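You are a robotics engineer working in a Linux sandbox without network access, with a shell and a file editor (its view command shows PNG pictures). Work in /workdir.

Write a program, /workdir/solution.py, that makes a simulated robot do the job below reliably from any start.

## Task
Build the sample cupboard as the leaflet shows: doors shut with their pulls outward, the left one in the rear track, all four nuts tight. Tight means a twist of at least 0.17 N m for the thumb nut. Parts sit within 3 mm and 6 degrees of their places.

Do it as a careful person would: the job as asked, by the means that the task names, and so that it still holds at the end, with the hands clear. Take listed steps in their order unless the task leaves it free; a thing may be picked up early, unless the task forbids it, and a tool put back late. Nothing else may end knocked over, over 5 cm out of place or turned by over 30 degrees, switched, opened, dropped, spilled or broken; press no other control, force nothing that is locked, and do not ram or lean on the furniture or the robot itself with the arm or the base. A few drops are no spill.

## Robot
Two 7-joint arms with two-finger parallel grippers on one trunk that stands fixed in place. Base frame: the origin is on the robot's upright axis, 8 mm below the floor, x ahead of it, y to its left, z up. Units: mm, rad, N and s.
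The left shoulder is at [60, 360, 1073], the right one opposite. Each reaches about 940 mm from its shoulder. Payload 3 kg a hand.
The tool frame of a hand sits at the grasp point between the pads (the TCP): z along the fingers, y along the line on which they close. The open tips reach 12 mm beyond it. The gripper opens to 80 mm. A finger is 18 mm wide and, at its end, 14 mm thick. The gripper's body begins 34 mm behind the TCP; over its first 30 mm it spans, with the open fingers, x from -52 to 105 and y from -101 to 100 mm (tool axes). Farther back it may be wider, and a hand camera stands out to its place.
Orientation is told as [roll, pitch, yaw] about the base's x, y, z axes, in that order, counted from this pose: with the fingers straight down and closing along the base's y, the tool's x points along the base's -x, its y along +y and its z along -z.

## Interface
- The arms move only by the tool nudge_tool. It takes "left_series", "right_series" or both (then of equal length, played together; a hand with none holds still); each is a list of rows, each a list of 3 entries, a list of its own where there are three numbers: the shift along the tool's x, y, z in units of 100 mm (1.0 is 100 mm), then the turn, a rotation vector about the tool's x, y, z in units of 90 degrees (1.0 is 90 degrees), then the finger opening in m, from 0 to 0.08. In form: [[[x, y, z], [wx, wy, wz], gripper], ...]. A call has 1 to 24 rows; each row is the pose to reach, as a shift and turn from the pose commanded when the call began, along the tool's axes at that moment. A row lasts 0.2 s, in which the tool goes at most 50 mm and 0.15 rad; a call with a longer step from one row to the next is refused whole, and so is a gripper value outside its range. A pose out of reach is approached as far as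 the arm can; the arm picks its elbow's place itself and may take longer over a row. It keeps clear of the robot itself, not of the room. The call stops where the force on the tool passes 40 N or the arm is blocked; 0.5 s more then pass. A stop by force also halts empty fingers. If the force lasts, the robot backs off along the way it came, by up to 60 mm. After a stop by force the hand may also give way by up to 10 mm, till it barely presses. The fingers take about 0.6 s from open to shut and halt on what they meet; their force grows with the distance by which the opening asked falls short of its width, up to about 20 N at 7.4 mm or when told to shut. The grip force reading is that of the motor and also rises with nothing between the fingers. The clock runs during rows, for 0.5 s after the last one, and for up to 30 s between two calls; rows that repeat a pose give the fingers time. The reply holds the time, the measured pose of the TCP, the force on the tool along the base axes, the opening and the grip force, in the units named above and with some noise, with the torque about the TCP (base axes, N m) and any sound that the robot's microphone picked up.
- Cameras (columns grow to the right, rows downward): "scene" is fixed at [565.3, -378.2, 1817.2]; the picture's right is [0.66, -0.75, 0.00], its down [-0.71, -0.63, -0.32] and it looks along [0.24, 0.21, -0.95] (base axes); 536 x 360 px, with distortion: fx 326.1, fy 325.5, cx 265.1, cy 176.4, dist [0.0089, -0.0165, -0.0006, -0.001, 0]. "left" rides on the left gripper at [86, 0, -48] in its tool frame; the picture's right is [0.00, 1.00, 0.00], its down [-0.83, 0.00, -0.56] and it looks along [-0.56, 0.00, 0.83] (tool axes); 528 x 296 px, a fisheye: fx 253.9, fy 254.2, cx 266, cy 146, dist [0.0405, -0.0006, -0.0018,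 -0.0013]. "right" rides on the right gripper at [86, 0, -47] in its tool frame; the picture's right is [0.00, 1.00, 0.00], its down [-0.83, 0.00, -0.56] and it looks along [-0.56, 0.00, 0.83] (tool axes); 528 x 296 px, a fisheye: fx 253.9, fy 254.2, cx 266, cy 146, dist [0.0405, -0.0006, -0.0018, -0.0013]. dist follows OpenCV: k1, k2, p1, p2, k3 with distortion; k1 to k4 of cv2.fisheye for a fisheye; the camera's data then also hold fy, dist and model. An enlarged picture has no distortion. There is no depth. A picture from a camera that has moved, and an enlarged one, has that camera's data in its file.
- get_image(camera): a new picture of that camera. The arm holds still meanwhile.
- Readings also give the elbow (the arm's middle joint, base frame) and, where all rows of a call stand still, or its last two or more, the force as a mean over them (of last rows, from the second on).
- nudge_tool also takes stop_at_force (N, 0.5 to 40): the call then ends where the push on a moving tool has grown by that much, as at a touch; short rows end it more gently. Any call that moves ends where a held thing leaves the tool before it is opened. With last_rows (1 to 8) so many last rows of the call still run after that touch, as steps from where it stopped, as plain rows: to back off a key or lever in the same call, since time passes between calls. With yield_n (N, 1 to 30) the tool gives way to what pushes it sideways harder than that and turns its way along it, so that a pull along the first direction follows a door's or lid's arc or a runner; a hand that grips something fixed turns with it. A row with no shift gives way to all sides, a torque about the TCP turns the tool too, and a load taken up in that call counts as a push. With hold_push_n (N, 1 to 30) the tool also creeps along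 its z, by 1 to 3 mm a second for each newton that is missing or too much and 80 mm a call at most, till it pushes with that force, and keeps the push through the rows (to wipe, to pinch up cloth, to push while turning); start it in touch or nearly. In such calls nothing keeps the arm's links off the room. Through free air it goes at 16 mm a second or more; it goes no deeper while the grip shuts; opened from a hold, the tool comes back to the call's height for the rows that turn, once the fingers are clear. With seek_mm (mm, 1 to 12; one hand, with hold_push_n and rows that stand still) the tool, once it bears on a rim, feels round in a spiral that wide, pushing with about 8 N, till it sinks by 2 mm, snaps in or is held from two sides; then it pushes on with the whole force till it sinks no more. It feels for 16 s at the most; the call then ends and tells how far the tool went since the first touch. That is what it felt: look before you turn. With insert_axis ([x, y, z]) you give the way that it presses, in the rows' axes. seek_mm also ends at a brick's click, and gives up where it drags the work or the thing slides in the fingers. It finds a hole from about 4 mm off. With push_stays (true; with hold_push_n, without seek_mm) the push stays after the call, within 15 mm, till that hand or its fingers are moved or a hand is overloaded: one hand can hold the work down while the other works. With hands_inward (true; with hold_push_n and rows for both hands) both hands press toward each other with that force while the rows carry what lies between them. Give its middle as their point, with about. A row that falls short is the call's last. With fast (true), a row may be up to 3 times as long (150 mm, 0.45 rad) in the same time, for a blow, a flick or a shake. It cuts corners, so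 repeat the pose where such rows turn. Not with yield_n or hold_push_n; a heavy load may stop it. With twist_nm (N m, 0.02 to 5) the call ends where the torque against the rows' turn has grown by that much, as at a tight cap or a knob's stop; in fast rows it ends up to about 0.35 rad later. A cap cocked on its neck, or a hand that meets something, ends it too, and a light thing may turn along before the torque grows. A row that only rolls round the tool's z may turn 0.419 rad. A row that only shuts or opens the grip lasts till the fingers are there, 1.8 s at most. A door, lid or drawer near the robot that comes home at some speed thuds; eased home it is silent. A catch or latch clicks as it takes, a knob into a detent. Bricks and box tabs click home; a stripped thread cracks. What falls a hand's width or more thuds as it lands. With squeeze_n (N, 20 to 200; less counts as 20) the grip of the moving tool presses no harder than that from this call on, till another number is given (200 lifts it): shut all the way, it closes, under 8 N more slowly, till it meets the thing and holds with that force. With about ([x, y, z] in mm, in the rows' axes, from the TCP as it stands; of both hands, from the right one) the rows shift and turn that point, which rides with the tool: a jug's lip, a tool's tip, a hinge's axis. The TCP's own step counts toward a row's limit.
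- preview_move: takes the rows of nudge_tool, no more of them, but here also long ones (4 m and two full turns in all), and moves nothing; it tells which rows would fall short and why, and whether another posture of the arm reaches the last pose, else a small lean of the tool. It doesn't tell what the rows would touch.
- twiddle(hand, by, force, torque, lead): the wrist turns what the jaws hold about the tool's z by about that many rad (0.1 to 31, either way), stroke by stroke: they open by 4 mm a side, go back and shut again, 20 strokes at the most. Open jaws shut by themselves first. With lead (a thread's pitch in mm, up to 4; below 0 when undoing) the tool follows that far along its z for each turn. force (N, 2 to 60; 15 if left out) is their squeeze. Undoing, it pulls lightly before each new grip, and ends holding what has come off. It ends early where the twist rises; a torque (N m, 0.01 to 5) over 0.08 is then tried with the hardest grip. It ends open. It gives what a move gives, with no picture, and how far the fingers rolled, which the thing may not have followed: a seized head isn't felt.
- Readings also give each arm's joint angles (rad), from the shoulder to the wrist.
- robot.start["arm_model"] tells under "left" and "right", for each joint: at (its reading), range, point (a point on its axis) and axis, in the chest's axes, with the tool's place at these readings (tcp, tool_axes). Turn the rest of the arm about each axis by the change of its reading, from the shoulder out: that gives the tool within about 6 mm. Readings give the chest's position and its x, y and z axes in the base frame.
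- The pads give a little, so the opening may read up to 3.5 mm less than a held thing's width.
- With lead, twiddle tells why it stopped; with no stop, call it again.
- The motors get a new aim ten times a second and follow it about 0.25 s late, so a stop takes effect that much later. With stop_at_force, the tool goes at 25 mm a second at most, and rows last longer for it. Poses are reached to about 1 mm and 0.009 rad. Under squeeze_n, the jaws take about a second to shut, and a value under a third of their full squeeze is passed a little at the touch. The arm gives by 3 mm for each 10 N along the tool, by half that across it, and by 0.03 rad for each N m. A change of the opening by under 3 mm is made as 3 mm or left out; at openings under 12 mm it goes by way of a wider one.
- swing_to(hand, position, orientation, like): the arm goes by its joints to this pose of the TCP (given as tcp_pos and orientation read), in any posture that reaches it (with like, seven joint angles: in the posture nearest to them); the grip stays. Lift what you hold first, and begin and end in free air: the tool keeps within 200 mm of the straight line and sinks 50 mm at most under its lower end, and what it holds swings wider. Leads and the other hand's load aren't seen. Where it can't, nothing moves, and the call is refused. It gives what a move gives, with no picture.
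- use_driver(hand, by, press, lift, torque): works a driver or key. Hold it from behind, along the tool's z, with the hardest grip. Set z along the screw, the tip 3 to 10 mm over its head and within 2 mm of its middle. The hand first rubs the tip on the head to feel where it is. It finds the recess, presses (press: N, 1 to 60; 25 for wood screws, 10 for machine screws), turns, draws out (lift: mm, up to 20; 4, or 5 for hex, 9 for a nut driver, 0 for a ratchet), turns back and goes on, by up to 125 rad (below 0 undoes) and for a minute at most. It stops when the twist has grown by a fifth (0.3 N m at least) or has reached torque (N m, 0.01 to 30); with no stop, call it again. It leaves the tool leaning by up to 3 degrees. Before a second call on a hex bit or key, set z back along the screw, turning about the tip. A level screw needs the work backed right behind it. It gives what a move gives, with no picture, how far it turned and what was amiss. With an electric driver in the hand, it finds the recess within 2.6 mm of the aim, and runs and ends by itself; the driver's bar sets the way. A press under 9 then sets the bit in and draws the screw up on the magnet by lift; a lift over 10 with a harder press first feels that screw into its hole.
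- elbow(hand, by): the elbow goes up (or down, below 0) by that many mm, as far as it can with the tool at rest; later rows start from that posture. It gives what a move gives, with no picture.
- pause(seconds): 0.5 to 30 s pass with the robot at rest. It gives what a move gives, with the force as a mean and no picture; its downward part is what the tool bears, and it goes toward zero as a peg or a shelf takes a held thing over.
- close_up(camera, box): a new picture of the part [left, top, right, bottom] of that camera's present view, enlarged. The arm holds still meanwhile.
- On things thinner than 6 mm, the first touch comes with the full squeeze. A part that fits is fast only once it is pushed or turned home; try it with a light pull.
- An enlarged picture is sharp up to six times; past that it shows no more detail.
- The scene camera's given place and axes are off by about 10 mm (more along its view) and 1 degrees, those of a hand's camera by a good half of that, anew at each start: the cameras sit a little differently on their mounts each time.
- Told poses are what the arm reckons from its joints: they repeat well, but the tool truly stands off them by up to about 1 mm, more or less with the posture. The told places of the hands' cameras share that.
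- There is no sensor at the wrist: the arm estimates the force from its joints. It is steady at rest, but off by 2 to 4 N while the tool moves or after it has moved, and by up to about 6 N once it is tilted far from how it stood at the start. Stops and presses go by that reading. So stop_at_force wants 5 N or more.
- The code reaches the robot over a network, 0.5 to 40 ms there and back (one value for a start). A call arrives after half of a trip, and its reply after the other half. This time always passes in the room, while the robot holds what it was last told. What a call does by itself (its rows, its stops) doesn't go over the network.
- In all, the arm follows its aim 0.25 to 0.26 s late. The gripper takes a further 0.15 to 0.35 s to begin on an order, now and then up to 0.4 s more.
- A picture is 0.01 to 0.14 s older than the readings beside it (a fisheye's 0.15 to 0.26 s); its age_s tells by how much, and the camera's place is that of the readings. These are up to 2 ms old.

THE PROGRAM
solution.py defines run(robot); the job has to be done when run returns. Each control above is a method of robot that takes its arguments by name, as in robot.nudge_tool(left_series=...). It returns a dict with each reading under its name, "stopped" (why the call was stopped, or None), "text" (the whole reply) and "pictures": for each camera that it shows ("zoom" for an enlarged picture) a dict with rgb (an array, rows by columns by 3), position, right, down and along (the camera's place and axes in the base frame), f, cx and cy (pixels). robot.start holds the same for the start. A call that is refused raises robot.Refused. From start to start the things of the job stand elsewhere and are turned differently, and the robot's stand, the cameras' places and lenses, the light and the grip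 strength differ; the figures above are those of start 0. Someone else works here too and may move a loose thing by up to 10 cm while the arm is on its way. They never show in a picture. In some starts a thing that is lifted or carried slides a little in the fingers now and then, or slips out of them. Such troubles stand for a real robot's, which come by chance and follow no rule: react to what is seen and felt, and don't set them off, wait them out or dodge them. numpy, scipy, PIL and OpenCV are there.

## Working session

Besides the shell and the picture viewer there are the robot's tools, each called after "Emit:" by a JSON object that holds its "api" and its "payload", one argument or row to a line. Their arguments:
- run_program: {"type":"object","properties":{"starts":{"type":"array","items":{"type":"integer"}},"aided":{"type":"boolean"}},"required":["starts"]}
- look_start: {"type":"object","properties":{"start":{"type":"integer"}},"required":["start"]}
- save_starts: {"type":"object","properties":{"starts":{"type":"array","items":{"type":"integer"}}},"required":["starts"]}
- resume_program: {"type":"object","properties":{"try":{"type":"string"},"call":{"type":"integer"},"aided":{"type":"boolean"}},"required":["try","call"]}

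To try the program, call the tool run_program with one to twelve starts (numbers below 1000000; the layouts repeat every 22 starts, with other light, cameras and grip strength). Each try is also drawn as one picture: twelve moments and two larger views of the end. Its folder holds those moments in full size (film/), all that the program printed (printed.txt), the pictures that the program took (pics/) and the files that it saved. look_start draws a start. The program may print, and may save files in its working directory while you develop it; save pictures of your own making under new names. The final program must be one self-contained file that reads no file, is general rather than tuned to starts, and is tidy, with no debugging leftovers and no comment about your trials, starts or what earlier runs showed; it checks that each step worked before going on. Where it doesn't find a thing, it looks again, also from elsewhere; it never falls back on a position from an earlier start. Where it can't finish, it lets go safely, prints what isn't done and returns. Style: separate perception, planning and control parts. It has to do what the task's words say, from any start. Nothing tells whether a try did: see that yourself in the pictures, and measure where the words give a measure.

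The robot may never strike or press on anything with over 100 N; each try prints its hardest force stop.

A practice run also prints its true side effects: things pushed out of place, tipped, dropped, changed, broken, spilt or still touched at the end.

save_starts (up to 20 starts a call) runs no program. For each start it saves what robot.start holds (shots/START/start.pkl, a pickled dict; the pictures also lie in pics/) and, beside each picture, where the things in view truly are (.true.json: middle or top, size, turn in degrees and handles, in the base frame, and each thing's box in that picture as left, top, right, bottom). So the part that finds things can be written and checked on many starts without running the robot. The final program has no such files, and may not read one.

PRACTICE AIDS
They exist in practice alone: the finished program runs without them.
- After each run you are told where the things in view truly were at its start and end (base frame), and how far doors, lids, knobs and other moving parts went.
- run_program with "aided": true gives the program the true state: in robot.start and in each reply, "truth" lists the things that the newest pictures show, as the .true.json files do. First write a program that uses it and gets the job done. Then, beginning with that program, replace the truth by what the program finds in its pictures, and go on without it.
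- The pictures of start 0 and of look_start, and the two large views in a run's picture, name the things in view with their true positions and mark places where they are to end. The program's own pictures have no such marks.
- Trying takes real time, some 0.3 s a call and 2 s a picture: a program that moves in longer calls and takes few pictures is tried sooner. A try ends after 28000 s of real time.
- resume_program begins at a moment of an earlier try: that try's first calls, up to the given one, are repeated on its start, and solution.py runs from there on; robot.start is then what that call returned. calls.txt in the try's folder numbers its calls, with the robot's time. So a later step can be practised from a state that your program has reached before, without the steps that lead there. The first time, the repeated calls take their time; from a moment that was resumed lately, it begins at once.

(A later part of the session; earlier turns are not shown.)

```bash
cd /workdir && cat src/20_vision.py src/30_search.py
```

```text
# ======================================================================
# Perception: fitting the shapes' edges to pictures
# ======================================================================

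DIRECTIONS = 8      # edges are sorted into so many directions
NARROWING = ((6, (2.5, 2.5, 1.8, 1.3, 1.0)), (4, (1.2, 0.9, 0.7, 0.6, 0.6)))    # pixels: reach, widths


def camera_pose(picture):
    axes = np.array([picture["right"], picture["down"], picture["along"]]).T
    return pose(picture["position"], Rotation.from_matrix(axes).as_rotvec())


def unhidden(points, seen, eye, bodies, margin=0.8):
    """Narrows seen down to the points that none of the bodies hides from eye."""
    for body in bodies:
        into, left = inverse(body.pose), np.flatnonzero(seen)
        seen[left] = ~body.shape.hides(apply(into, points[left]), apply(into, eye), margin)
    return seen


@dataclass(eq=False)
class Offset:
    """How a camera truly stands against the pose that is told for it."""
    pose: np.ndarray


class View:
    """A pinhole picture, with the pose of its camera and the arms that may show in it."""

    def __init__(self, picture, offset, arms=()):
        self.offset = offset
        self.arms = list(arms)
        self.told = camera_pose(picture)
        self.focal = picture["f"]
        self.centre = np.array([picture["cx"], picture["cy"]]) - 0.3
        self.image = cv2.GaussianBlur(np.asarray(picture["rgb"], np.float32), (0, 0), 0.6)
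        self.size = np.array(self.image.shape[1::-1])
        self.noise = max(0.35, float(np.median(np.linalg.norm(
            self.image[::3, 2:] - self.image[::3, :-2], axis=2))) / 2)

    @property
    def pose(self):
        return self.told @ self.offset.pose

    def project(self, points):
        """Pixels and depths of points in the base frame."""
        local = apply(inverse(self.pose), points)
        depth = local[..., 2]
        return local[..., :2] / np.maximum(depth, 1.0)[..., None] * self.focal + self.centre, depth

    def holds(self, pixels, depth):
        return (depth > 10) & ((pixels > 3) & (pixels < self.size - 4)).all(-1)

    def sees(self, points, bodies=()):
        """Which points are in the picture with no arm and none of the bodies before them."""
        return unhidden(points, self.holds(*self.project(points)), self.pose[:3, 3], [*self.arms, *bodies])

    def sample(self, pixels):
        """The colours at an array of pixels."""
        grid = np.asarray(pixels, np.float32).reshape(len(pixels), -1, 2)
        if not grid.size:
            return np.zeros(np.shape(pixels)[:-1] + (3,))
        colours = cv2.remap(self.image, grid, None, cv2.INTER_CUBIC, borderMode=cv2.BORDER_REPLICATE)
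        return colours.reshape(np.shape(pixels)[:-1] + (3,))

    def colours(self, points, bodies=()):
        """The colours of those points that are in sight."""
        return self.sample(self.project(points[self.sees(points, bodies)])[0])

    def on_plane(self, pixels, height):
        """Where the pixels' rays meet a level plane."""
        camera = self.pose
        rays = np.c_[(pixels - self.centre) / self.focal, np.ones(len(pixels))] @ camera[:3, :3].T
        return camera[:2, 3] + rays[:, :2] * (camera[2, 3] - height) / np.maximum(-rays[:, 2:], 0.01)

    @cached_property
    def edges(self):
        """The picture's edge pixels and the angles of their normals."""
        dx, dy = cv2.Sobel(self.image, cv2.CV_32F, 1, 0), cv2.Sobel(self.image, cv2.CV_32F, 0, 1)
        xx, yy, xy = (dx * dx).sum(2), (dy * dy).sum(2), (dx * dy).sum(2)
        angle = 0.5 * np.arctan2(cv2.blur(2 * xy, (3, 3)), cv2.blur(xx - yy, (3, 3)))
        size, limit = np.sqrt(xx + yy), 8 * (1.5 + 2.5 * self.noise)
        rows, columns = np.nonzero(cv2.Canny(np.int16(size * np.cos(angle)), np.int16(size * np.sin(angle)),
                                             limit, 1.8 * limit, L2gradient=True))
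        return np.c_[columns, rows], angle[rows, columns]

    @cached_property
    def edge_distances(self):
        return distance_maps(*self.edges, self.size)


def distance_maps(cells, angles, size):
    """For each direction, every cell's distance to the next edge whose normal points that way."""
    maps = np.ones((DIRECTIONS, size[1], size[0]), np.uint8)
    for k, layer in enumerate(maps):
        columns, rows = cells[np.abs(wrap(angles - k * np.pi / DIRECTIONS, np.pi)) < 0.36].T
        layer[rows, columns] = 0
    return np.array([cv2.distanceTransform(layer, cv2.DIST_L2, 3).clip(0, 60) for layer in maps], np.float16)


def direction_of(normals):
    return np.round(np.arctan2(normals[:, 1], normals[:, 0]) * DIRECTIONS / np.pi).astype(int) % DIRECTIONS


class Outline:
    """The edge points of a body that a view should show."""

    def __init__(self, body, view, others=(), spacing=4.0):
        self.view = view
        eye = apply(inverse(body.pose), view.pose[:3, 3])
        local, tangents, numbers = body.shape.edges_from(eye)
        points = apply(body.pose, local)
        pixels, depth = view.project(points)
        run = view.project(apply(body.pose, local + tangents))[0] - pixels
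        stride = np.linalg.norm(run, axis=1)
        keep = np.diff(np.floor(np.cumsum(stride.clip(0, spacing)) / spacing), prepend=-1) > 0
        keep &= view.holds(pixels, depth) & (stride * depth > 0.15 * view.focal)
        keep = np.flatnonzero(keep)
        keep = keep[~body.shape.hides(local[keep], eye, -0.1)]
        keep = keep[view.sees(points[keep], others)]
        keep = keep[~self._crowded(pixels[keep], unit(run[keep]), numbers[keep], spacing)]
        self.points, self.pixels, self.numbers = points[keep], pixels[keep], numbers[keep]
        self.tangents = unit(run[keep])
        self.normals = self.tangents[:, ::-1] * (1, -1)
        self.scale = view.focal / depth[keep]
        self.roughness = body.shape.roughness * self.scale
        self.count = np.bincount(self.numbers)[self.numbers]

    def __len__(self):
        return len(self.points)

    @staticmethod
    def _crowded(pixels, tangents, numbers, spacing):
        """Points whose edge runs too close beside another one to be told from it."""
        crowded = np.zeros(len(pixels), bool)
        if len(pixels):
            a, b = cKDTree(pixels).query_pairs(spacing, output_type="ndarray").T
            gap = np.abs(((pixels[a] - pixels[b]) * tangents[a, ::-1] * (1, -1)).sum(1))
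            clash = (numbers[a] != numbers[b]) & (np.abs((tangents[a] * tangents[b]).sum(1)) > 0.95)
            clash &= (gap > 0.7) & (gap < 2.0)
            crowded[np.where(numbers[a] > numbers[b], a, b)[clash]] = True
        return crowded

    def motion(self, frame):
        """Pixel shift of each point for a small step of the body along and about frame's axes."""
        camera = self.view.pose
        slope = (self.pixels - self.view.centre) / self.view.focal
        per_mm = (camera[:3, :2].T - slope[:, :, None] * camera[:3, 2]) * self.scale[:, None, None]
        per_mm = per_mm @ frame[:3, :3]
        return np.concatenate([per_mm, np.cross(apply(inverse(frame), self.points)[:, None], per_mm)], axis=2)

    def find_edges(self, reach):
        """Looks across each point for the nearest contrasts: sets offsets and strengths."""
        across = np.arange(-reach - 1, reach + 1.1, 0.5)
        line = self.pixels[:, None] + across[:, None] * self.normals[:, None]
        profile = sum(self.view.sample(line + k * self.tangents[:, None]) for k in (-1.3, 0, 1.3)) / 3
        slope = np.linalg.norm(profile[:, 2:] - profile[:, :-2], axis=2)
        before, here, after = slope[:, :-2], slope[:, 1:-1], slope[:, 2:]
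        peaks = np.where((here > before) & (here >= after), here, 0)
        place = across[2:-2] + 0.25 * (after - before) / np.maximum(2 * here - before - after, 1e-6)
        best = np.argsort(-peaks, axis=1)[:, :4]
        peaks = np.take_along_axis(peaks, best, 1)
        self.offsets = np.where(peaks > 0, np.take_along_axis(place, best, 1), 0)
        self.strengths = peaks ** 2 / (peaks ** 2 + (1.2 + 2.5 * self.view.noise) ** 2)
        self.strengths *= np.sqrt(np.minimum(1, 3 * peaks / (peaks[:, :1] + 1e-6)))
        self.variance = 0.3 ** 2 + self.count * (0.15 ** 2 + (0.8 * self.roughness) ** 2) / 2

    def matches(self, shift, width):
        """With the points moved by shift pixels: the offsets to aim at and how sure each is."""
        width = np.hypot(width, self.roughness)[:, None]
        fits = self.strengths * np.exp(-0.5 * ((self.offsets - shift[:, None]) / width) ** 2)
        sharp = fits ** 3
        return (sharp * self.offsets).sum(1) / (sharp.sum(1) + 1e-30), fits.max(1)


@dataclass
class Fit:
    """A measured pose, and the share of the expected edges that was found there."""
    pose: np.ndarray
    score: float = 0.0


def solve_matches(outlines, slopes, sigma, done, widths):
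    """The step of the unknowns that lays the outlines on their edges.

    slopes tell how the unknowns move each point across its edge; sigma is their
    spread before the measurement, and done the step that was taken already.
    """
    step = np.zeros(len(sigma))
    for width in widths:
        matrix, pull = np.diag(sigma ** -2.0), -done / sigma ** 2
        for outline, slope in zip(outlines, slopes):
            aim, sure = outline.matches(slope @ step, width)
            weighted = slope.T * (sure / (sure + 0.15) / outline.variance)
            matrix, pull = matrix + weighted @ slope, pull + weighted @ aim
        step = np.linalg.solve(matrix, pull)
    return step


def measured_outlines(body, views, others, reach):
    outlines = [Outline(body, view, others) for view in views]
    outlines = [outline for outline in outlines if len(outline)]
    for outline in outlines:
        outline.find_edges(reach)
    return outlines


def across(outline, frame):
    return np.einsum("nk,nkj->nj", outline.normals, outline.motion(frame))


def share_found(outlines, shifts):
    """The share of the outlines that lies on edges; a few short ones don't count in full."""
    found = sum((o.matches(shift, 0.9)[1] * o.count ** -0.5).sum() for o, shift in zip(outlines, shifts))
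    return float(found / max(10.0, sum((o.count ** -0.5).sum() for o in outlines)))


def refine(body, views, sigma, pivot, others, done):
    """Lays a body that the step done brings within a few pixels of its place exactly on the edges."""
    fixed = inverse(pivot) @ body.pose
    for reach, widths in NARROWING:
        frame = stepped(pivot, done)
        outlines = measured_outlines(Body(body.shape, frame @ fixed), views, others, reach)
        slopes = [across(outline, frame) for outline in outlines]
        step = solve_matches(outlines, slopes, sigma, done, widths)
        done = step_between(pivot, stepped(frame, step))
    return Fit(stepped(pivot, done) @ fixed, share_found(outlines, [slope @ step for slope in slopes]))


def likely_steps(body, views, sigma, pivot, others, count):
    """Steps within about 2.5 sigma that bring the body's outline near edges of its direction."""
    random = np.random.default_rng(0)
    outlines = [outline for outline in (Outline(body, view, others, 6.0) for view in views) if len(outline)]
    if not outlines:
        return []
    tables = []
    for outline in outlines:
        chance = outline.count ** -0.5
        chosen = random.choice(len(outline), min(len(outline), 240 // len(outlines)), False, chance / chance.sum())
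        tables.append((outline.view, outline.pixels[chosen], outline.motion(pivot)[chosen],
                       direction_of(outline.normals[chosen])))
    motion = np.concatenate([table[2] for table in tables]).reshape(-1, 6)
    metric = 2 * motion.T @ motion / len(motion)

    def rate(steps, width):
        total = 0
        for view, pixels, slope, directions in tables:
            moved = pixels[:, :, None] + slope @ steps.T + 0.5
            x, y = (moved[:, k].clip(0, view.size[k] - 1).astype(int) for k in (0, 1))
            total += (1 / (1 + (np.float32(view.edge_distances[directions[:, None], y, x]) / width) ** 2)).sum(0)
        return 2 * total / len(motion) - 0.004 * ((steps / sigma) ** 2).sum(1)

    def distinct(steps, rates, apart, number):
        kept = []
        while len(kept) < number and rates.max() > -np.inf:
            kept.append(steps[rates.argmax()])
            change = steps - kept[-1]
            rates = np.where(((change @ metric) * change).sum(1) < apart ** 2, -np.inf, rates)
        return np.array(kept)

    width = max(2.0, np.sqrt(np.diag(metric) @ sigma ** 2) / 5)
    steps = np.vstack([np.zeros(6), random.normal(size=(3000, 6)) * sigma * random.uniform(0.2, 1.4, (3000, 1))])
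    for number in (24, 16, 10, 6):
        steps = distinct(steps, rate(steps, width), 1.5 * width, number)
        root = np.linalg.cholesky(np.linalg.inv(np.diag(sigma ** -2.0) * 4 + metric * 2 / width ** 2))
        steps = np.vstack([steps, np.repeat(steps, 70, 0) + random.normal(size=(70 * len(steps), 6)) @ root.T])
        width = max(1.3, width / 1.8)
    return distinct(steps, rate(steps, width), 4.0, count)


def locate(body, views, sigma, others=(), pivot=None):
    """Measures the pose of a body that is known to about sigma, along and about pivot's axes."""
    pivot = body.pose if pivot is None else pivot
    sigma, others = np.array(sigma, float), without(others, body)
    fits = [refine(body, views, sigma, pivot, others, step)
            for step in likely_steps(body, views, sigma, pivot, others, 3)]
    return max(fits, key=lambda fit: fit.score, default=Fit(body.pose))


def relocate(body, views, sigma, others, pivot=None):
    """As locate, for a body that now and then is a few times farther off."""
    near, far = (locate(body, views, np.multiply(sigma, factor), others, pivot) for factor in (1, 3))
    return far if far.score > near.score + 0.04 else near


def adjust(sightings, freedom, others=()):
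    """Moves bodies and camera offsets together till all outlines lie on their edges.

    sightings are (body, views); freedom gives the sigma of each body or offset that may move.
    """
    sigma = np.concatenate(list(freedom.values()), dtype=float)
    done = np.zeros(len(sigma))
    for reach, widths in NARROWING:
        outlines, slopes = [], []
        for body, views in sightings:
            for outline in measured_outlines(body, views, without(others, body), reach):
                effects = {body: across(outline, body.pose), outline.view.offset: -across(outline, outline.view.pose)}
                outlines.append(outline)
                slopes.append(np.hstack([effects.get(thing, 0 * effects[body]) for thing in freedom]))
        step = solve_matches(outlines, slopes, sigma, done, widths)
        done = done + step
        for thing, part in zip(freedom, step.reshape(-1, 6)):
            thing.pose = stepped(thing.pose, part)
    return share_found(outlines, [slope @ step for slope in slopes])


def reconcile(sightings, freedom, others=()):
    """As adjust, for cameras that may be many pixels off: each view is first searched alone."""
< truncated lines 310-338 >
... -900.0])
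CHART_SIZE = np.array([330, 600])
ON_TABLE = (4, 4, 0.2, 0.001, 0.001, 0.03)      # sigma of a thing that a chart has shown
SEEN = 0.5                                      # the least score of a thing that is there


class Chart:
    """The edges of several views, laid on level planes above the table."""

    def __init__(self, views, table):
        self.views, self.table = views, table
        self.layer = cache(self._layer)

    def edges(self, height):
        """The edge points and their normals, were they all at this height."""
        points, normals = [], []
        for view in self.views:
            pixels, angles = view.edges
            here = view.on_plane(pixels, self.table + height)
            ahead = view.on_plane(pixels + np.c_[-np.sin(angles), np.cos(angles)], self.table + height)
            inside = ((here > CHART_CORNER) & (here < CHART_CORNER + CELL * (CHART_SIZE - 1))).all(1)
            points.append(here[inside])
            normals.append(unit((ahead - here)[inside, ::-1] * (1, -1)))
        return np.concatenate(points), np.concatenate(normals)

    def _layer(self, height):
        """For each direction and cell, how much nearer an edge is than usual thereabouts."""
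        points, normals = self.edges(height)
        cells = np.round((points - CHART_CORNER) / CELL).astype(int)
        distances = np.float32(distance_maps(cells, np.arctan2(normals[:, 1], normals[:, 0]), CHART_SIZE))
        return np.int16([near - 0.7 * cv2.blur(near, (15, 15)) for near in 100 / (1 + (distances / 1.3) ** 2)])

    def search(self, group, count, period=2 * np.pi):
        """The likeliest places of a group of bodies, where its level edges show both lengthwise and across."""
        points, normals = level_edges(group)
        kinds = np.abs(normals).argmax(1)
        pad = int(np.linalg.norm(points[:, :2], axis=1).max() / CELL) + 2
        layers = {z: np.pad(self.layer(z), ((0, 0), (pad, pad), (pad, pad))) for z in set(points[:, 2])}
        width, length = CHART_SIZE
        best, yaws = np.zeros((length, width), np.int16), np.zeros((length, width))
        for yaw in np.linspace(0, period, int(period * pad / 2.5) + 1, endpoint=False):
            shifts = np.round(apply(at(yaw=yaw), points)[:, :2] / CELL).astype(int) + pad
            totals = np.zeros((2, length, width), np.int16)
            for kind, (x, y), k, z in zip(kinds, shifts, direction_of(apply(at(yaw=yaw), normals)), points[:, 2]):
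                totals[kind] += layers[z][k, y:y + length, x:x + width]
            total = totals[0] + totals[1] + np.minimum(*totals)
            yaws[total > best] = yaw
            best = np.maximum(best, total)
        places = []
        for _ in range(count):
            y, x = np.unravel_index(best.argmax(), best.shape)
            places.append(at(*(CHART_CORNER + CELL * np.array([x, y])), self.table, yaws[y, x]))
            cv2.circle(best, (int(x), int(y)), 5, 0, -1)
        return places

    def lines(self, angle, inside):
        """Offsets along a direction, and how long a stretch of edge crosses it at each."""
        points, normals = inside
        ahead, aside = np.array([np.cos(angle), np.sin(angle)]), np.array([-np.sin(angle), np.cos(angle)])
        points = points[np.abs(normals @ aside) < 0.15]
        offsets = np.arange(-1300.0, 1300.0, CELL)
        filled = np.histogram2d(points @ ahead, points @ aside, (offsets, offsets[::3]))[0] > 0
        return offsets[1:-1], 3 * CELL * (filled[1:] | filled[:-1]).sum(1)

    def table_corner(self, corners):
        """The table's front left corner, x pointing to its back; corners are those of things on it."""
        points, normals = self.edges(0)

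        def fronts(angle):
            offsets, lengths = self.lines(angle, (points, normals))
            room = apply(at(yaw=-angle), corners)[:, 0].min() - offsets
            return offsets, lengths * ((room > 0) & (room < 200))

        angle = max(np.arange(-0.5, 0.5, 0.004), key=lambda angle: fronts(angle)[1].max())
        offsets, lengths = fronts(angle)
        nearest, leftmost = apply(at(yaw=-angle), corners)[:, 0].min(), apply(at(yaw=-angle), corners)[:, 1].max()
        front = max(offsets[lengths > max(400, 0.7 * lengths.max())], default=nearest)
        behind = points @ (np.cos(angle), np.sin(angle)) > front
        offsets, lengths = self.lines(angle + np.pi / 2, (points[behind], normals[behind]))
        lengths = lengths * ((offsets > leftmost + 50) & (offsets < leftmost + 300))
        left = min(offsets[lengths > max(180, 0.7 * lengths.max())], default=leftmost + 100)
        return at(yaw=angle) @ at(front, left, self.table)


def level_edges(group):
    """Points on the group's level edges that show from above, as many lengthwise as across, with their normals."""
    points = np.concatenate([apply(body.pose, body.shape.edges[0]) for body in group])
    tangents = np.concatenate([body.shape.edges[1] @ body.pose[:3, :3].T for body in group])
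    keep = (np.abs(tangents[:, 2]) < 0.05) & (points[:, 2] > 0.5)
    for body in group:
        into = inverse(body.pose)
        keep &= ~body.shape.hides(apply(into, points + UP), apply(into, 1e6 * UP), 0.1)
    points, tangents = points[keep], tangents[keep]
    points[:, 2] = 2 * np.round(points[:, 2] / 2)
    kinds, random = np.abs(tangents).argmax(1), np.random.default_rng(0)
    chosen = np.concatenate([random.permutation(np.flatnonzero(kinds == kind))[:70] for kind in (0, 1)])
    return points[chosen], np.cross(tangents[chosen], UP)


def best_views(body, views, count=2):
    """The views that show most of a body."""
    probes = apply(body.pose, (body.shape.corners + body.shape.middle) / 2)
    worth = {view: view.sees(probes).mean() ** 2 * view.focal / np.linalg.norm(view.pose[:3, 3] - body.middle)
             for view in views}
    return [view for view in sorted(views, key=worth.get, reverse=True)[:count] if worth[view] > 0]


def plainness(body, view, others):
    """From 0 to 1: how well a body's upper face shows as one colour that stands out from the ground all round it."""
    if body.shape not in PLAIN_FACES:
        return 1.0
    face, ground = (view.colours(apply(body.pose, points), [body, *others]) for points in PLAIN_FACES[body.shape])
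    if min(len(face), len(ground)) < 6:
        return 0.0
    face, ground = (np.linalg.norm(colours - np.median(face, axis=0), axis=1) for colours in (face, ground))
    return float(np.mean(ground[:, None] > 1.5 * face))


def confirm(shape, frames, views, sigma=ON_TABLE, others=()):
    """Measures a shape near each of some poses; the best fit comes first."""
    fits = []
    for frame in frames:
        chosen = best_views(Body(shape, frame), views)
        fit = locate(Body(shape, frame), chosen, sigma, others)
        fit.score *= max((plainness(Body(shape, fit.pose), view, others) for view in chosen), default=0.0)
        fits.append(fit)
    return sorted(fits, key=lambda fit: -fit.score)


def facing_evidence(body, views, others=()):
    """Above zero where the body's front is as supposed, below zero where it is turned round."""
    evidence = 0.0
    for sign, frame in ((1, body.pose), (-1, body.pose @ HALF_TURN)):
        for view in views:
            outline = Outline(Body(TELLTALES[body.shape], frame), view, without(others, body))
            if len(outline):
                outline.find_edges(4)
                into = inverse(frame)
                open_ = ~body.shape.hides(apply(into, outline.points), apply(into, view.pose[:3, 3]), -0.1)
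                found = outline.matches(np.zeros(len(outline)), 0.9)[1]
                evidence += sign * ((found - 0.35) * outline.count ** -0.5)[open_].sum()
    return evidence


def find_base(views, table):
    """The base, in views of a camera that isn't calibrated yet, over a table of about that height."""
    places = [place for level in (table - 20, table, table + 20)
              for place in Chart(views, level).search([Body(BASE, at())], 2)]
    fit = confirm(BASE, places + [place @ HALF_TURN for place in places], views, (6, 6, 8, 0.012, 0.012, 0.03))[0]
    return Body(BASE, upright(fit.pose)) if fit.score > SEEN else None


def find_group(chart, group, others, least=SEEN - 0.1):
    """The bodies of a group that comes together, or None where they aren't seen well enough."""
    best, found = least, None
    candidates = ([Body(body.shape, place @ body.pose) for body in group] for place in chart.search(group, 30))
    for bodies in itertools.islice((bodies for bodies in candidates if clearance(bodies, others) > -8), 3 + 5 // len(group)):
        fits = [confirm(body.shape, [body.pose], chart.views, ON_TABLE, without([*bodies, *others], body))[0]
                for body in bodies]
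        shift = at(*np.median([(fit.pose - body.pose)[:3, 3] for fit, body in zip(fits, bodies)], axis=0))
        for fit, body in zip(fits, bodies):
            body.pose = fit.pose if distance(fit.pose, shift @ body.pose)[0] < 8 else shift @ body.pose
        scores = [fit.score for fit in fits]
        dbg("  candidate", bodies[0].shape.name, ps(bodies[0].pose), round((np.mean(scores) + min(scores)) / 2, 2))  #DBG
        if (np.mean(scores) + min(scores)) / 2 > best:
            best, found = (np.mean(scores) + min(scores)) / 2, bodies
    return found


def find_leaflet(views, shelf, corner, others):
    """The leaflet, which leans behind the shelf."""
    behind = placed(corner @ at(yaw=-np.pi / 2), shelf.pose[:3, 3]) @ at(y=100)
    fits = [locate(Body(LEAFLET, foot @ LEANING_LEAFLET.pose), views, (45, 30, 1, 0.003, 0.001, 0.07), others, foot)
            for foot in (behind @ at(x=x) for x in (-120, 0, 120))]
    fit = max(fits, key=lambda fit: fit.score)
    return Body(LEAFLET, fit.pose) if fit.score > SEEN else None


def find_nuts(chart, count, others):
    """Up to so many nuts on the table, apart from the other bodies."""
    nuts, places = [], [place for place in chart.search([Body(NUT, at())], 24, 0) if clearance([Body(NUT, place)], others) > -5]
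    for fit in confirm(NUT, places, chart.views, (3, 3, 0.1, 1e-3, 1e-3, 1e-3), others):
        nut = Body(NUT, fit.pose)
        clearance([nut], [*nuts, *others]) > -2 and dbg("  candidate", "thumb nut", ps(nut.pose), round(fit.score, 2))  #DBG
        if len(nuts) < count and fit.score > SEEN and clearance([nut], [*nuts, *others]) > -2:
            nuts.append(nut)
    return nuts


def take_stock(scene, tiles, far_views):
    """Adds to the scene what it lacks and the views show; tells whether the kit is complete then."""
    chart = Chart(tiles, scene.table)
    for group in KIT:
        if not any(thing.shape is group[0].shape for thing in scene.things):
            for body in find_group(chart, group, scene.things) or ():
                (scene.fixtures if body.shape in (RACK, STAND) else scene.loose).append(body)
                if body.shape is TOP:
                    scene.fixtures.append(Body(BEARER, raised(body.pose, -BEARER.height)))
    corner = chart.table_corner(np.concatenate([thing.corners for thing in scene.things]))
    if scene.spare(SHELF) and not any(thing.shape is LEAFLET for thing in scene.fixtures):
        scene.fixtures += filter(None, [find_leaflet(far_views, scene.spare(SHELF)[0], corner, scene.things)])
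    scene.loose += find_nuts(chart, len(NUT_SEATS) - len(scene.spare(NUT)), scene.things)
    corner = chart.table_corner(np.concatenate([thing.corners for thing in scene.things]))
    scene.room = [Body(TABLE, corner), Body(WALL, corner)]
    return len(scene.loose) == sum(map(len, STEPS))


def find_again(scene, body, views):
    """Looks in the views for a body that has been moved, with its group; tells whether it was found."""
    chart, group = Chart(views, scene.table), scene.group_of(body)
    others = without(scene.things, *group)
    if body.shape is NUT:
        found = find_nuts(chart, 1, others)
        if not found and TOP_SEAT in scene.fitted:
            found = [nut for nut in find_nuts(Chart(views, scene.table + ROOF), 1, others) if scene.is_over_base(nut)]
    else:
        foot = inverse(at(*group[0].pose[:2, 3], scene.table, yaw_of(group[0].pose)))
        found = find_group(chart, [Body(member.shape, foot @ member.pose) for member in group], others, SEEN)
    if found:
        dbg("  found", body.shape.name, ps(group[0].pose), ps(found[0].pose))  #DBG
        scene.note(group[0], found[0].pose)
    return bool(found)


# ======================================================================
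# Perception: measuring parts against the cupboard
# ======================================================================


def track_cupboard(scene, landmark, views):
    """Measures where the cupboard stands, by one of its parts; tells whether that was seen."""
    fit = relocate(landmark, views, (1.5, 1.5, 0.5, 0.001, 0.001, 0.008), scene.things)
    dbg("  tracked", round(fit.score, 2), step_between(landmark.pose, fit.pose) * K6)  #DBG
    if fit.score > SEEN - 0.1:
        scene.note(scene.base, upright(fit.pose @ inverse(landmark.pose) @ scene.base.pose))
    return fit.score > SEEN - 0.1


def measure_held(scene, part, tool, posts, views, offsets):
    """Measures a held part, the cupboard and some of its posts in the same views."""
    base = scene.base
    if not track_cupboard(scene, base, views):
        raise Missing(base)
    fit = relocate(part, views, (2, 1.0, 2.5, 0.012, 0.04, 0.012), scene.things, tool)
    if fit.score < SEEN - 0.1:
        raise Trouble(f"the {part.shape.name} isn't seen in the hand")
    part.pose, before = fit.pose, base.pose
    freedom = {base: (1, 1, 1, 0.001, 0.001, 0.005), part: (1.5, 1.5, 1.5, 0.01, 0.01, 0.02),
               **{post: (0.5, 0.5, 0.3, 0.003, 0.003, 0.05) for post in posts},
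               **{offset: (0.4, 0.4, 0.4, 0.0015, 0.0015, 0.0015) for offset in offsets}}
    score = (  #DBG
    adjust([(body, views) for body in (base, part, *posts)], freedom, scene.things)
    )  #DBG
    for body in without(scene.fitted.values(), *posts):
        body.pose = base.pose @ inverse(before) @ body.pose
    dbg("  adjusted", round(fit.score, 2), round(score, 2), step_between(before, base.pose) * K6)  #DBG


def measure_fitted(scene, part, views):
    """The pose of a part that was let go in the cupboard; None if it isn't seen."""
    track_cupboard(scene, scene.fitted[TOP_SEAT] if part.shape is NUT else scene.base, views)
    for view in views:
        view.offset = Offset(view.offset.pose)
        adjust([(body, [view]) for body in without(scene.cupboard, part)],
               {view.offset: (1, 1, 1, 0.002, 0.002, 0.002)}, scene.things)
    fit = relocate(part, views, (1.5, 1.5, 2, 0.015, 0.012, 0.02), scene.things)
    dbg("  inspected", round(fit.score, 2), step_between(part.pose, fit.pose) * K6)  #DBG
    return fit.pose if fit.score > SEEN - 0.05 and (part.pose - fit.pose)[2, 3] < 5 else None
```

```bash
cd /workdir && sed -n 308,332p src/20_vision.py; sed -n 1,8p src/30_search.py; cat src/40_plan.py | head -260
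```

```text
def reconcile(sightings, freedom, others=()):
    """As adjust, for cameras that may be many pixels off: each view is first searched alone."""
    sigma = np.concatenate(list(freedom.values()), dtype=float)
    equations = []
    for body, views in sightings:
        for view in views:
            fit = locate(body, [view], (7, 7, 7, 0.012, 0.012, 0.02), others)
            outline = Outline(body, view, without(others, body))
            if fit.score > 0.4 and len(outline):
                effects = {body: outline.motion(body.pose), view.offset: -outline.motion(view.pose)}
                slope = np.dstack([effects.get(thing, 0 * effects[body]) for thing in freedom])
                aim = view.project(apply(fit.pose @ inverse(body.pose), outline.points))[0] - outline.pixels
                equations.append((slope.reshape(-1, len(sigma)), aim.ravel()))
    step = np.zeros(len(sigma))
    for _ in range(8):
        matrix, pull = np.diag(sigma ** -2.0), np.zeros(len(sigma))
        for slope, aim in equations:
            weight = 6 / (len(aim) + ((slope @ step - aim) ** 2).sum())
            matrix, pull = matrix + weight * slope.T @ slope, pull + weight * slope.T @ aim
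        step = np.linalg.solve(matrix, pull)
    for thing, part in zip(freedom, step.reshape(-1, 6)):
        thing.pose = stepped(thing.pose, part)
    return adjust(sightings, freedom, others)


# ======================================================================
# Perception: finding things on the table
# ======================================================================

CELL = 3.0
CHART_CORNER = np.array([240.0, -900.0])
CHART_SIZE = np.array([330, 600])
ON_TABLE = (4, 4, 0.2, 0.001, 0.001, 0.03)      # sigma of a thing that a chart has shown
# ======================================================================
# Planning: reach and free ways
# ======================================================================

FULL_STRETCH = 715.0    # shoulder to wrist, a little short of the straight arm
TRAVEL_GAP = 10.0       # kept to the things on the way
WALL_GAP = 170.0        # planned between the elbow's middle and the wall
ELBOW_PLAY = 120.0      # how far the elbow may stray from its planned place on the way
ARM_GAP = 25.0          # kept between the arms
STROKE_STEP = 0.15
DETOURS = ((450, 200, -20), (400, 50, 40), (480, 320, -60), (330, 150, 80))     # ahead of, inside and above the shoulder


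def along(point, z, y):
    """A pose at a point, with these axes."""
    frame = pose(point)
    frame[:3, :3] = np.array([np.cross(y, z), y, z]).T
    return frame


def hand_bodies(tool, gap):
    return [Body(shape, tool) for shape in (fingers(round(gap)), PALM, CAMERA)]


class Posture:
    """How an arm stands to hold its tool at a pose: elbow up, but leaning away from a near wall."""

    def __init__(self, arm, tool):
        self.arm, self.tool = arm, tool
        upper, lower = np.hypot(UPPER_ARM_LENGTH, ELBOW_OFFSET), np.hypot(FOREARM_LENGTH, ELBOW_OFFSET)
        axis = tool[:3, 2]
        flange = tool[:3, 3] - WRIST_TO_TCP * axis
        self.forearm = unit(flange - arm.shoulder)
        for _ in range(3):
            self.outward = unit(self.forearm - (self.forearm @ axis) * axis)
            self.wrist = flange - WRIST_OFFSET * self.outward
            self.stretch = np.linalg.norm(self.wrist - arm.shoulder)
            ahead = (self.wrist - arm.shoulder) / self.stretch
            above = unit(UP - ahead[2] * ahead)
            to_elbow = min(upper, (upper ** 2 - lower ** 2 + self.stretch ** 2) / (2 * self.stretch))
            rise = np.sqrt(max(0.0, upper ** 2 - to_elbow ** 2))
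            aside = np.cross(above, ahead)
            lack = WALL_GAP - arm.wall_gap(arm.shoulder + to_elbow * ahead + rise * above)
            swivel = np.clip(lack / max(1.0, rise * aside @ arm.wall[:3, 1]), 0, 0.7)
            above = np.cos(swivel) * above - np.sin(swivel) * aside
            dip = np.arctan2(rise, self.stretch - to_elbow) + np.arctan(ELBOW_OFFSET / FOREARM_LENGTH)
            self.forearm = np.cos(dip) * ahead - np.sin(dip) * above
        climb = np.arctan2(rise, to_elbow) + np.arctan(ELBOW_OFFSET / UPPER_ARM_LENGTH)
        self.upper_arm = np.cos(climb) * ahead + np.sin(climb) * above
        self.elbow = arm.shoulder + to_elbow * ahead + rise * above
        self.bend = np.arctan2(self.forearm @ self.outward, self.forearm @ axis)
        self.roll = wrap(np.arctan2(self.outward @ tool[:3, 1], -self.outward @ tool[:3, 0]) - np.mean(arm.roll_range))
        self.spare_roll = np.ptp(arm.roll_range) / 2 - abs(self.roll)
        # Below zero, the posture comes too near the shoulder, the wall or the end of a joint.
        self.spare = min((self.stretch - 265) / 100, (self.stretch * ahead[0] - 110) / 100, (FULL_STRETCH - self.stretch) / 30,
                         self.bend - 0.25, self.spare_roll - 0.2, (arm.wall_gap(self.elbow) - WALL_GAP + 20) / 100)
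        self.effort = (max(0.0, self.stretch - 670) / 40) ** 2 + max(0.0, 0.7 - self.spare_roll) + max(0.0, 0.6 - self.bend)

    def bodies(self, gap):
        """The hand first, the upper arm last."""
        forearm = along(self.wrist, self.forearm, self.arm.sign * np.cross(self.tool[:3, 2], self.outward))
        upper_arm = along(self.arm.shoulder, self.upper_arm, unit(np.cross(self.upper_arm, UP)))
        return hand_bodies(self.tool, gap) + [Body(WRIST, forearm @ pose(turn=(np.pi / 2, 0, 0))),
                                              Body(FOREARM, forearm), Body(UPPER_ARM, upper_arm)]


def plan_swivel(arm, rows):
    """Joint angles to swivel through before the rows, and for how many of them the elbow then keeps near its plan."""
    planned = [Posture(arm, row).elbow for row in rows]

    def course(start):
        joints, stray = start, 0.0
        for count, (row, wanted) in enumerate(zip(rows, planned)):
            joints, elbow = arm.chain.reach(joints, row)
            stray = np.linalg.norm(elbow - wanted)
            if stray > ELBOW_PLAY or arm.wall_gap(elbow) < ELBOW_SIZE or not arm.chain.allows(joints):
                return 1000 * (len(rows) - count) + stray, count
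        return stray + max(0.0, WALL_GAP - arm.wall_gap(elbow)) + 45 * (start is not arm.joints), len(rows)

    options = [(*course(arm.joints), [])]
    least = min(ELBOW_SIZE, arm.wall_gap(arm.chain.forward(arm.joints)[1]))
    for sign in SIGNS if options[0][0] > 55 else ():
        swivel = []
        for joints, elbow in arm.chain.swivels(arm.joints, sign):
            if arm.wall_gap(elbow) < least or not arm.chain.allows(joints):
                break
            swivel = [*swivel, joints]
            options.append((*course(joints), swivel))
    _, count, swivel = min(options, key=lambda option: option[0] + 3 * len(option[2]))
    return swivel, count


class Space:
    """Where an arm can go with its fingers so far open and a load, given in the tool's frame."""

    def __init__(self, arm, obstacles, gap, load=None, other_arm=(), arm_gap=ARM_GAP):
        self.arm, self.gap, self.load, self.arm_gap = arm, gap, load, arm_gap
        self.obstacles = Solids(obstacles)
        self.other_arm = Solids(other_arm) if other_arm else None
        self.spare = 0.0

    def _bodies(self, posture):
        loads = [Body(self.load.shape, raised(posture.tool, -sag) @ self.load.pose) for sag in (0, SAG) if self.load]
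        return loads + posture.bodies(self.gap)

    def admitting(self, tool):
        """Widens the limits, if need be, so that the arm may leave this pose."""
        posture = Posture(self.arm, tool)
        self.spare = min(0.0, posture.spare - 0.05)
        if self.other_arm:
            self.arm_gap = min(self.arm_gap, Solids(self._bodies(posture)).clearance(self.other_arm, 99) - 8)
        return self

    def strain(self, tool, margin=TRAVEL_GAP):
        """The posture's effort; infinite where it is out of reach or comes nearer to a thing than margin."""
        posture = Posture(self.arm, tool)
        if posture.spare < self.spare:
            return np.inf
        bodies = self._bodies(posture)
        if Solids(bodies[:-1]).clearance(self.obstacles, margin) < margin:
            return np.inf
        if self.other_arm and Solids(bodies).clearance(self.other_arm, self.arm_gap) < self.arm_gap:
            return np.inf
        return posture.effort

    def clear_above(self, tool, least=0.0):
        """The lowest pose, straight above tool by least or more, from which the arm can travel."""
        for height in least + np.arange(0.0, 200.0, 12.0):
            if self.strain(raised(tool, height), TRAVEL_GAP + 1) < np.inf:
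                return raised(tool, height)
        return None

    def _leg(self, start, end):
        """Close poses on the straight way, turning the way round that the wrist allows; None if blocked."""
        if max(distance(start, end)) < 1e-6:
            return []
        if self.strain(end) == np.inf:
            return None
        leg = between(start, end, 22, 0.07)
        rolls = [Posture(self.arm, frame).roll for frame in [start, *leg[::6], end]]
        extra = 2 * np.pi * np.round((np.unwrap(rolls)[-1] - rolls[-1]) / (2 * np.pi))
        if extra:
            leg = [spun(stepped(start, step_between(start, end) * share), extra * share)
                   for share in np.linspace(0, 1, 81)[1:]]
        free = all(self.strain(frame) < np.inf for first in (3, 1, 2, 0) for frame in leg[first::4])
        return leg if free else None

    def _stops(self, start, end):
        """Stops for ways up, across and down, the shortest ways first."""
        def over(frame, height, pull):
            inward = unit((self.arm.shoulder - frame[:3, 3])[:2]) * pull
            near = Posture(self.arm, frame).stretch < 600
            return at(*(0 * inward if near else inward), height - frame[2, 3]) @ frame

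        low, high = sorted((start[2, 3], end[2, 3]))
        arcs = [(high + rise, pull) for rise, pull in sorted(itertools.product((0, 45, 90, 140, 200), (0, 30, 70)), key=sum)]
        for height, pull in arcs:
            up, down = over(start, height, pull), over(end, height, pull)
            for turning_place in ([], [placed(up, down[:3, 3])], [placed(down, up[:3, 3])]):
                yield [up, *turning_place, down]
        for rise, pull in itertools.product((0, 70, 140, 210), (0, 50)):
            up, down = (over(frame, max(frame[2, 3], low + rise), pull) for frame in (start, end))
            for spot in DETOURS:
                hub = self.arm.before_shoulder(*spot)[:3, 3]
                yield [up, placed(up, hub), placed(down, hub), down]

    def stroke(self, tool, angle):
        """Close poses on a free turn about the tool's axis, by angle if there is room, in the sense that tightens."""
        def free(sign):
            turned = (tool @ at(yaw=sign * STROKE_STEP * k) for k in range(1, 40))
            return list(itertools.takewhile(lambda frame: self.strain(frame, 1.0) < np.inf, turned))

        frames, count = [*free(-1)[::-1], tool, *free(1)], round(angle / STROKE_STEP) + 1
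        first = max(0, len(frames) - count) // 2
        return frames[first:first + count]

    def route(self, start, end):
        """A free way as a list of close poses; None if there is none."""
        known = {}
        for stops in self._stops(start, end) if self.strain(end) < np.inf else ():
            frames = []
            for here, there in zip([start, *stops], [*stops, end]):
                key = here.tobytes() + there.tobytes()
                if key not in known:
                    known[key] = self._leg(here, there)
                if known[key] is None:
                    break
                frames += known[key]
            else:
                return frames
        return None


# ======================================================================
# Planning: grasps
# ======================================================================

TILTS = (0.0, 0.15, -0.15, 0.3, -0.3, 0.45, -0.45, 0.6, -0.6)
LEANS = tuple(sorted(np.linspace(-0.44, 0.44, 23), key=abs))
LOOKOUT = 55.0          # how far over a grasp the hand takes its last look


@dataclass
class Handling:
    """How a kind of part is taken.

    spots are where the pads' middle may go, best first, and yaws how the hand may be
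    turned there. tilts are about the line on which the fingers close and stay in the
    grasp. leans are across it: they only add reach, and the part takes them on as it
    comes free after lift mm. socket is how deep it comes set in a slot or on a peg.
    """
    thickness: float
    opening: float
    spots: list
    lift: float
    yaws: tuple = (0.0, np.pi)
    tilts: tuple = TILTS
    leans: tuple = (0.0,)
    socket: float = 0.0


def panel_handling(shape, offsets):
    return Handling(8, 34, [(x, 0, shape.height - 8) for x in offsets], 34, leans=LEANS, socket=21)


HANDLING = {
    BASE: Handling(14, 36, [(0, 0, FLOOR + 10)], 0, (np.pi / 2, -np.pi / 2), (0.0,)),
    POST: Handling(26, 46, [(0, 0, POST_HEIGHT - 7.5)], 45, even_turns(4), socket=25),
    BACK: panel_handling(BACK, (0, 30, -30)),
    SIDE: panel_handling(SIDE, (0, 15, -15)),
    DIVIDER: panel_handling(DIVIDER, (10, -10, 20, -20, 28, -28)),
    DOOR: panel_handling(DOOR, (0, 20, -20)),
    SHELF: Handling(5, 24, [(x, 36.5 * s, 22) for x in (0, 20, -20, 45, -45, 70, -70) for s in SIGNS], 40,
                    tilts=TILTS[:3], leans=LEANS),
    TOP: Handling(14, 44, [(0, 0, 39.3)], 30),
    NUT: Handling(24, 42, [(0, 0, 11.5), (0, 0, 13.5)], 30, even_turns(16)),
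}


@dataclass
class Transfer:
    """How an arm takes a part to a goal; grasp and pick are the tool's poses on it, as held and as taken."""
    arm: object
    grasp: np.ndarray
    cost: float
    part: Body = None
    pick: np.ndarray = None
    goal: np.ndarray = None


@cache
def grasps_of(shape, square):
    """(grasp, cost) for each way to hold a shape with the palm clear of it; square ones have no tilt."""
    handling, found = HANDLING[shape], []
    for (rank, spot), yaw, tilt in itertools.product(enumerate(handling.spots), handling.yaws, handling.tilts):
        grasp = at(*spot, yaw=yaw) @ pose(turn=(0, tilt, 0)) @ FINGERS_DOWN @ at(z=-PAD_MIDDLE)
        if not (square and tilt) and clearance(hand_bodies(grasp, 0)[1:], [Body(shape, at())]) > 4:
            found.append((grasp, 0.1 * rank + 0.5 * abs(tilt) + 3 * tilt ** 2))
    return found
```

```bash
cd /workdir && sed -n 261,500p src/40_plan.py
```

```text
def cheapest_first(transfers):
    return sorted(transfers, key=lambda transfer: transfer.cost)


class Site:
    """How the arms can take up and set down a kind of part among some obstacles."""

    def __init__(self, arms, shape, obstacles):
        self.shape, self.handling, self.obstacles = shape, HANDLING[shape], obstacles
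        self.spaces = {arm: Space(arm, obstacles, self.handling.opening) for arm in arms}
        self.known = {}

    def all_transfers(self, square=False):
        return cheapest_first(Transfer(arm, *grasp) for grasp in grasps_of(self.shape, square) for arm in self.spaces)

    def effort(self, arm, tool, height, margin):
        """What it takes to come down on a pose from that height; infinite where it can't be done."""
        key = (arm, np.int32(np.round(100 * tool)).tobytes(), height)
            strain = 0.0
            for level in (0, height, 15, 35):
                strain = strain if strain == np.inf else max(strain, self.spaces[arm].strain(raised(tool, level), margin))
            if strain < np.inf and self.spaces[arm].clear_above(tool, height) is None:
                strain = np.inf
            if strain < np.inf:
                posture, crossing = Posture(arm, tool), max(0.0, -arm.sign * tool[1, 3]) / 250
                room = Solids(posture.bodies(0)[1:5]).clearance(self.spaces[arm].obstacles, TRAVEL_GAP)
                strain += 0.02 * abs(posture.roll) + crossing ** 2 + 0.04 * (TRAVEL_GAP - room)
            self.known[key] = strain

    def taking(self, transfers, part):
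        """Those of the transfers that can begin at this part, each with the least lean that reaches it."""
        for transfer in transfers:
            pads = transfer.grasp @ at(z=PAD_MIDDLE)
            picks = (pads @ pose(turn=(lean, 0, 0)) @ at(z=-PAD_MIDDLE) for lean in self.handling.leans)
            pick = next((pick for pick in picks if Posture(transfer.arm, part.pose @ pick).spare > 0.1), None)
            effort = np.inf if pick is None else self.effort(transfer.arm, part.pose @ pick, LOOKOUT, 2.0)
            if effort < np.inf:
                yield replace(transfer, part=part, pick=pick,
                              cost=transfer.cost + effort + 5 * distance(pick, transfer.grasp)[1])

    def putting(self, transfers, place, hover):
        """Those of the transfers that can end at this place, however the part's symmetry lets it be turned."""
        goals = [place @ at(yaw=yaw) for yaw in even_turns(self.shape.symmetry or 8)]
        for transfer in transfers:
            for goal in goals:
                put = goal @ transfer.grasp
                effort = self.effort(transfer.arm, put, hover, 1.0)
                if effort < np.inf and Posture(transfer.arm, raised(put, hover)).spare > 0.1:
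                    yield replace(transfer, goal=goal, cost=transfer.cost + effort)

    def first_with_route(self, transfers, hover):
        """The cheapest of the transfers for which the laden arm has a free way, or None."""
        for transfer in cheapest_first(transfers)[:12]:
            laden = Space(transfer.arm, without(self.obstacles, transfer.part), self.handling.thickness,
                          Body(self.shape, inverse(transfer.grasp)))
            ends = [laden.clear_above(transfer.part.pose @ transfer.pick, self.handling.lift),
                    laden.clear_above(transfer.goal @ transfer.grasp, hover)]
            if all(end is not None for end in ends) and laden.route(*ends) is not None:
                return transfer
        return None


def seatings(site, seat, base):
    """The transfers that can end in a seat on a base at that pose, with no part chosen yet."""
    place = raised(base @ seat.pose, seat.drop)
    found = cheapest_first(site.putting(site.all_transfers(seat.shape is NUT), place, seat.hover - seat.drop))
    return list({(transfer.arm, id(transfer.grasp)): transfer for transfer in found[::-1]}.values())[::-1]


def plan_fittings(arms, seats, parts, base, obstacles):
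    """For each seat on a base at that pose, the easiest transfer of one of the parts, or None."""
    site = Site(arms, seats[0].shape, obstacles)
    sources = {part: Site(arms, part.shape, without(obstacles, part)) for part in parts}
    plans = {}
    for seat in seats:
        ends = seatings(site, seat, base)
        plans[seat] = site.first_with_route([transfer for part in parts for transfer in sources[part].taking(ends, part)],
                                            seat.hover - seat.drop)
    return plans


def plan_dragging(arms, scene, workplace):
    """The easiest way to draw the bare base to the workplace, or None."""
    site = Site(arms, BASE, without(scene.obstacles, scene.base))
    return next(iter(cheapest_first(site.putting(site.taking(site.all_transfers(), scene.base), workplace, 0))), None)


# ======================================================================
# Planning: where to look from
# ======================================================================

STANDS = ((150, 190), (210, 190), (270, 210), (330, 240), (410, 270))    # a camera's distance and height


@dataclass(eq=False)
class Station:
    """A tool pose for looking at something from a bearing."""
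    tool: np.ndarray
    bearing: float
    worth: float

    def worth_beside(self, others):
        """What it adds to the best match among other stations."""
        return self.worth * max(other.worth * (0.02 + abs(np.sin(self.bearing - other.bearing))) for other in others)


def plan_stations(space, probes, blockers, stands):
    """For each bearing, the best tool pose from which the camera sees some of each set of points."""
    camera, points = space.arm.camera, np.concatenate(probes)
    splits = np.cumsum([len(probe) for probe in probes])[:-1]
    middle = np.mean([(probe.min(0) + probe.max(0)) / 2 for probe in probes], axis=0)
    stations = []
    for bearing in even_turns(24):
        options = []
        for (reach, height), swivel, pitch in itertools.product(stands, (0, 0.45, -0.45), (0.3, 0)):
            tool = (at(*middle, yaw=bearing) @ at(-reach, 0, height, swivel) @ pose(turn=(0, -pitch, 0))
                    @ FINGERS_DOWN @ at(*-camera.mount[:3, 3]))
            if len(options) < 5 and space.strain(tool, 2 * TRAVEL_GAP) < 1:
                shares = [seen.mean() for seen in np.split(camera.would_see(tool, points, blockers), splits)]
                options.append(Station(tool, bearing, np.prod(shares) ** (1 / len(shares)) / np.hypot(reach, height)))
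        stations += sorted((option for option in options if option.worth > 0), key=lambda option: option.worth)[-1:]
    return stations


def probes_on(*bodies):
    """Some points on the bodies' edges."""
    points = np.concatenate([apply(body.pose, body.shape.edges_from(np.array([1e3, 0, 1e3]))[0]) for body in bodies])
    return points[np.random.default_rng(0).permutation(len(points))[:80]]


# ======================================================================
# Planning: room to work in
# ======================================================================

EASY_REACH = 740.0
EDGE_GAP = 8.0          # kept to the table's front edge
NUT_ROOM = 35.0         # what a tilted hand needs between a nut and the cupboard
RACK_PLAY = 40.0        # how far the rack may be drawn nearer to reach its last panel


def obstacles_at(seat, base, scene):
    """What will stand on the table, with the base at that pose, when it is the seat's turn."""
    done = [other for step in itertools.takewhile(lambda step: seat not in step, STEPS) for other in step]
    return ([Body(BASE, base), *scene.fixtures, *scene.room] + [Body(other.shape, base @ other.pose) for other in done]
            + [part for part in scene.loose if all(part.shape is not other.shape for other in done)])


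def overreach(arms, points):
    reach = np.array([np.linalg.norm((points - arm.shoulder)[:, :2], axis=1) for arm in arms])
    return ((reach - EASY_REACH).clip(0) / 60) ** 2


def swept(body, frame):
    return [Body(body.shape, between_frame) for between_frame in between(body.pose, frame, 25, 0.1)]


def is_in_the_way(nut, base, workplace):
    return clearance([nut], [Body(BASE, workplace)]) < NUT_ROOM or clearance([nut], swept(base, workplace)) < 6


def can_wait(arms, part, seats, workplace, scene):
    """Whether the part can go to one of the seats from where it lies when its turn comes."""
    return any(plan_fittings(arms, seats, [part], workplace, obstacles_at(seats[0], workplace, scene)).values())


def plan_workplace(arms, scene, movable):
    """Where to draw the bare base so that both arms reach it and the shelf; the movable nuts may make way."""
    base = scene.base
    others = without(scene.obstacles, base, *movable, *scene.room[:1])
    gaps = [min(NUT_ROOM, clearance([base], [other]) - 0.5) for other in others]

    shelf, = scene.spare(SHELF)
    room = 120 + 50 * np.sqrt(overreach(arms, shelf.middle[None] - (50, 0, 0)).min())

    def cost(frame):
        there = [Body(BASE, frame)]
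        length, angle = distance(base.pose, frame)
        return (overreach(arms, apply(frame, np.c_[ROD_PLACES, np.zeros(4)])).sum()
                + ((room - clearance(there, [shelf], room)) / 25) ** 2
                + 0.3 * sum(clearance(there, [nut]) < NUT_ROOM for nut in movable) + 0.002 * length + angle)

    frames = []
    for aside, yaw in itertools.product(range(-100, 101, 20), (0, -0.07, 0.07, -0.15, 0.15)):
        frame = spun(at(*aside * scene.corner[:3, 1]) @ base.pose, yaw)
        spare = scene.edge_gap(Body(BASE, frame)) - EDGE_GAP
        frames += [at(*-ahead * scene.corner[:3, 0]) @ frame for ahead in np.linspace(min(0, spare), spare, 8)]
    for frame in sorted(frames, key=cost):
        if (all(clearance([Body(BASE, frame)], [other]) >= gap for other, gap in zip(others, gaps))
                and clearance(swept(base, frame), others) >= min(6.0, *gaps)):
            return frame
    return base.pose


def free_spots(scene, part, workplace):
    """Where a part may be left clear of all things, and of the base on its way to the workplace: (pose, crampedness)."""
    if TOP_SEAT in scene.fitted:
        for spot in (scene.fitted[TOP_SEAT].pose @ at(100 * s, 0, 11) for s in SIGNS):
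            if clearance([Body(part.shape, spot)], scene.loose) > 20:
                yield spot, 0.0
    others = without(scene.obstacles, part, *scene.cupboard, scene.room[0])
    racks = [Body(RACK, rack.pose @ at(y=-RACK_PLAY)) for rack in others if rack.shape is RACK]
    neighbours = [(Solids([Body(BASE, workplace)]), 55, 130), (Solids(others + swept(scene.base, workplace)), 12, 35),
                  (Solids(racks), -RACK_PLAY / 4, 30), (Solids(scene.room[1:]), 40, 110)]    # least and wished gap
    aside = apply(inverse(scene.corner), np.concatenate([thing.corners for thing in scene.things]))[:, 1]
    for ahead, y, yaw in itertools.product(range(24, 420, 12), np.arange(aside.min() - 30, aside.max() + 30, 20),
                                           [0] if part.shape is NUT else (0, 0.25, -0.25, np.pi / 2)):
        there = Body(part.shape, at(*apply(scene.corner, (ahead, y, 0)), yaw=yaw_of(workplace) + yaw))
        solids, wants = Solids([there]), [max(0.0, 25 - scene.edge_gap(there)) / (25 + EDGE_GAP)]
        for neighbour, least, wish in neighbours:
            if max(wants) < 1:
                wants.append((wish - solids.clearance(neighbour, wish)) / (wish - least))
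        if max(wants) < 1:
            yield there.pose, np.square(wants).sum()


def plan_parking(arms, part, seats, workplace, scene):
    """A transfer to a free spot from where the part can go to one of the seats in its turn, or None."""
    now = Site(arms, part.shape, without(scene.obstacles, part))
    later = Site(arms, part.shape, without(obstacles_at(seats[0], workplace, scene), part))
    starts = cheapest_first(now.taking(now.all_transfers(), part))
    ends = cheapest_first(end for seat in seats for end in seatings(later, seat, workplace))
    spots = []
    for spot, cramped in free_spots(scene, part, workplace) if starts and ends else ():
        beyond = overreach({start.arm for start in starts}, spot[None, :3, 3]).min()
        if beyond < 4:
            spots.append((cramped + beyond + distance(part.pose, spot)[0] / 1000, spot))
    for dearest, (_, spot) in itertools.product((1.0, np.inf), sorted(spots, key=lambda spot: spot[0])):
        if any(end.cost < dearest for end in later.taking(ends, Body(part.shape, spot))):
            transfers = itertools.islice(now.putting(starts, spot, LOOKOUT), 60)
            transfer = now.first_with_route([t for t in transfers if t.cost < starts[0].cost + dearest], LOOKOUT)
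            if transfer:
                return transfer
    return None
```

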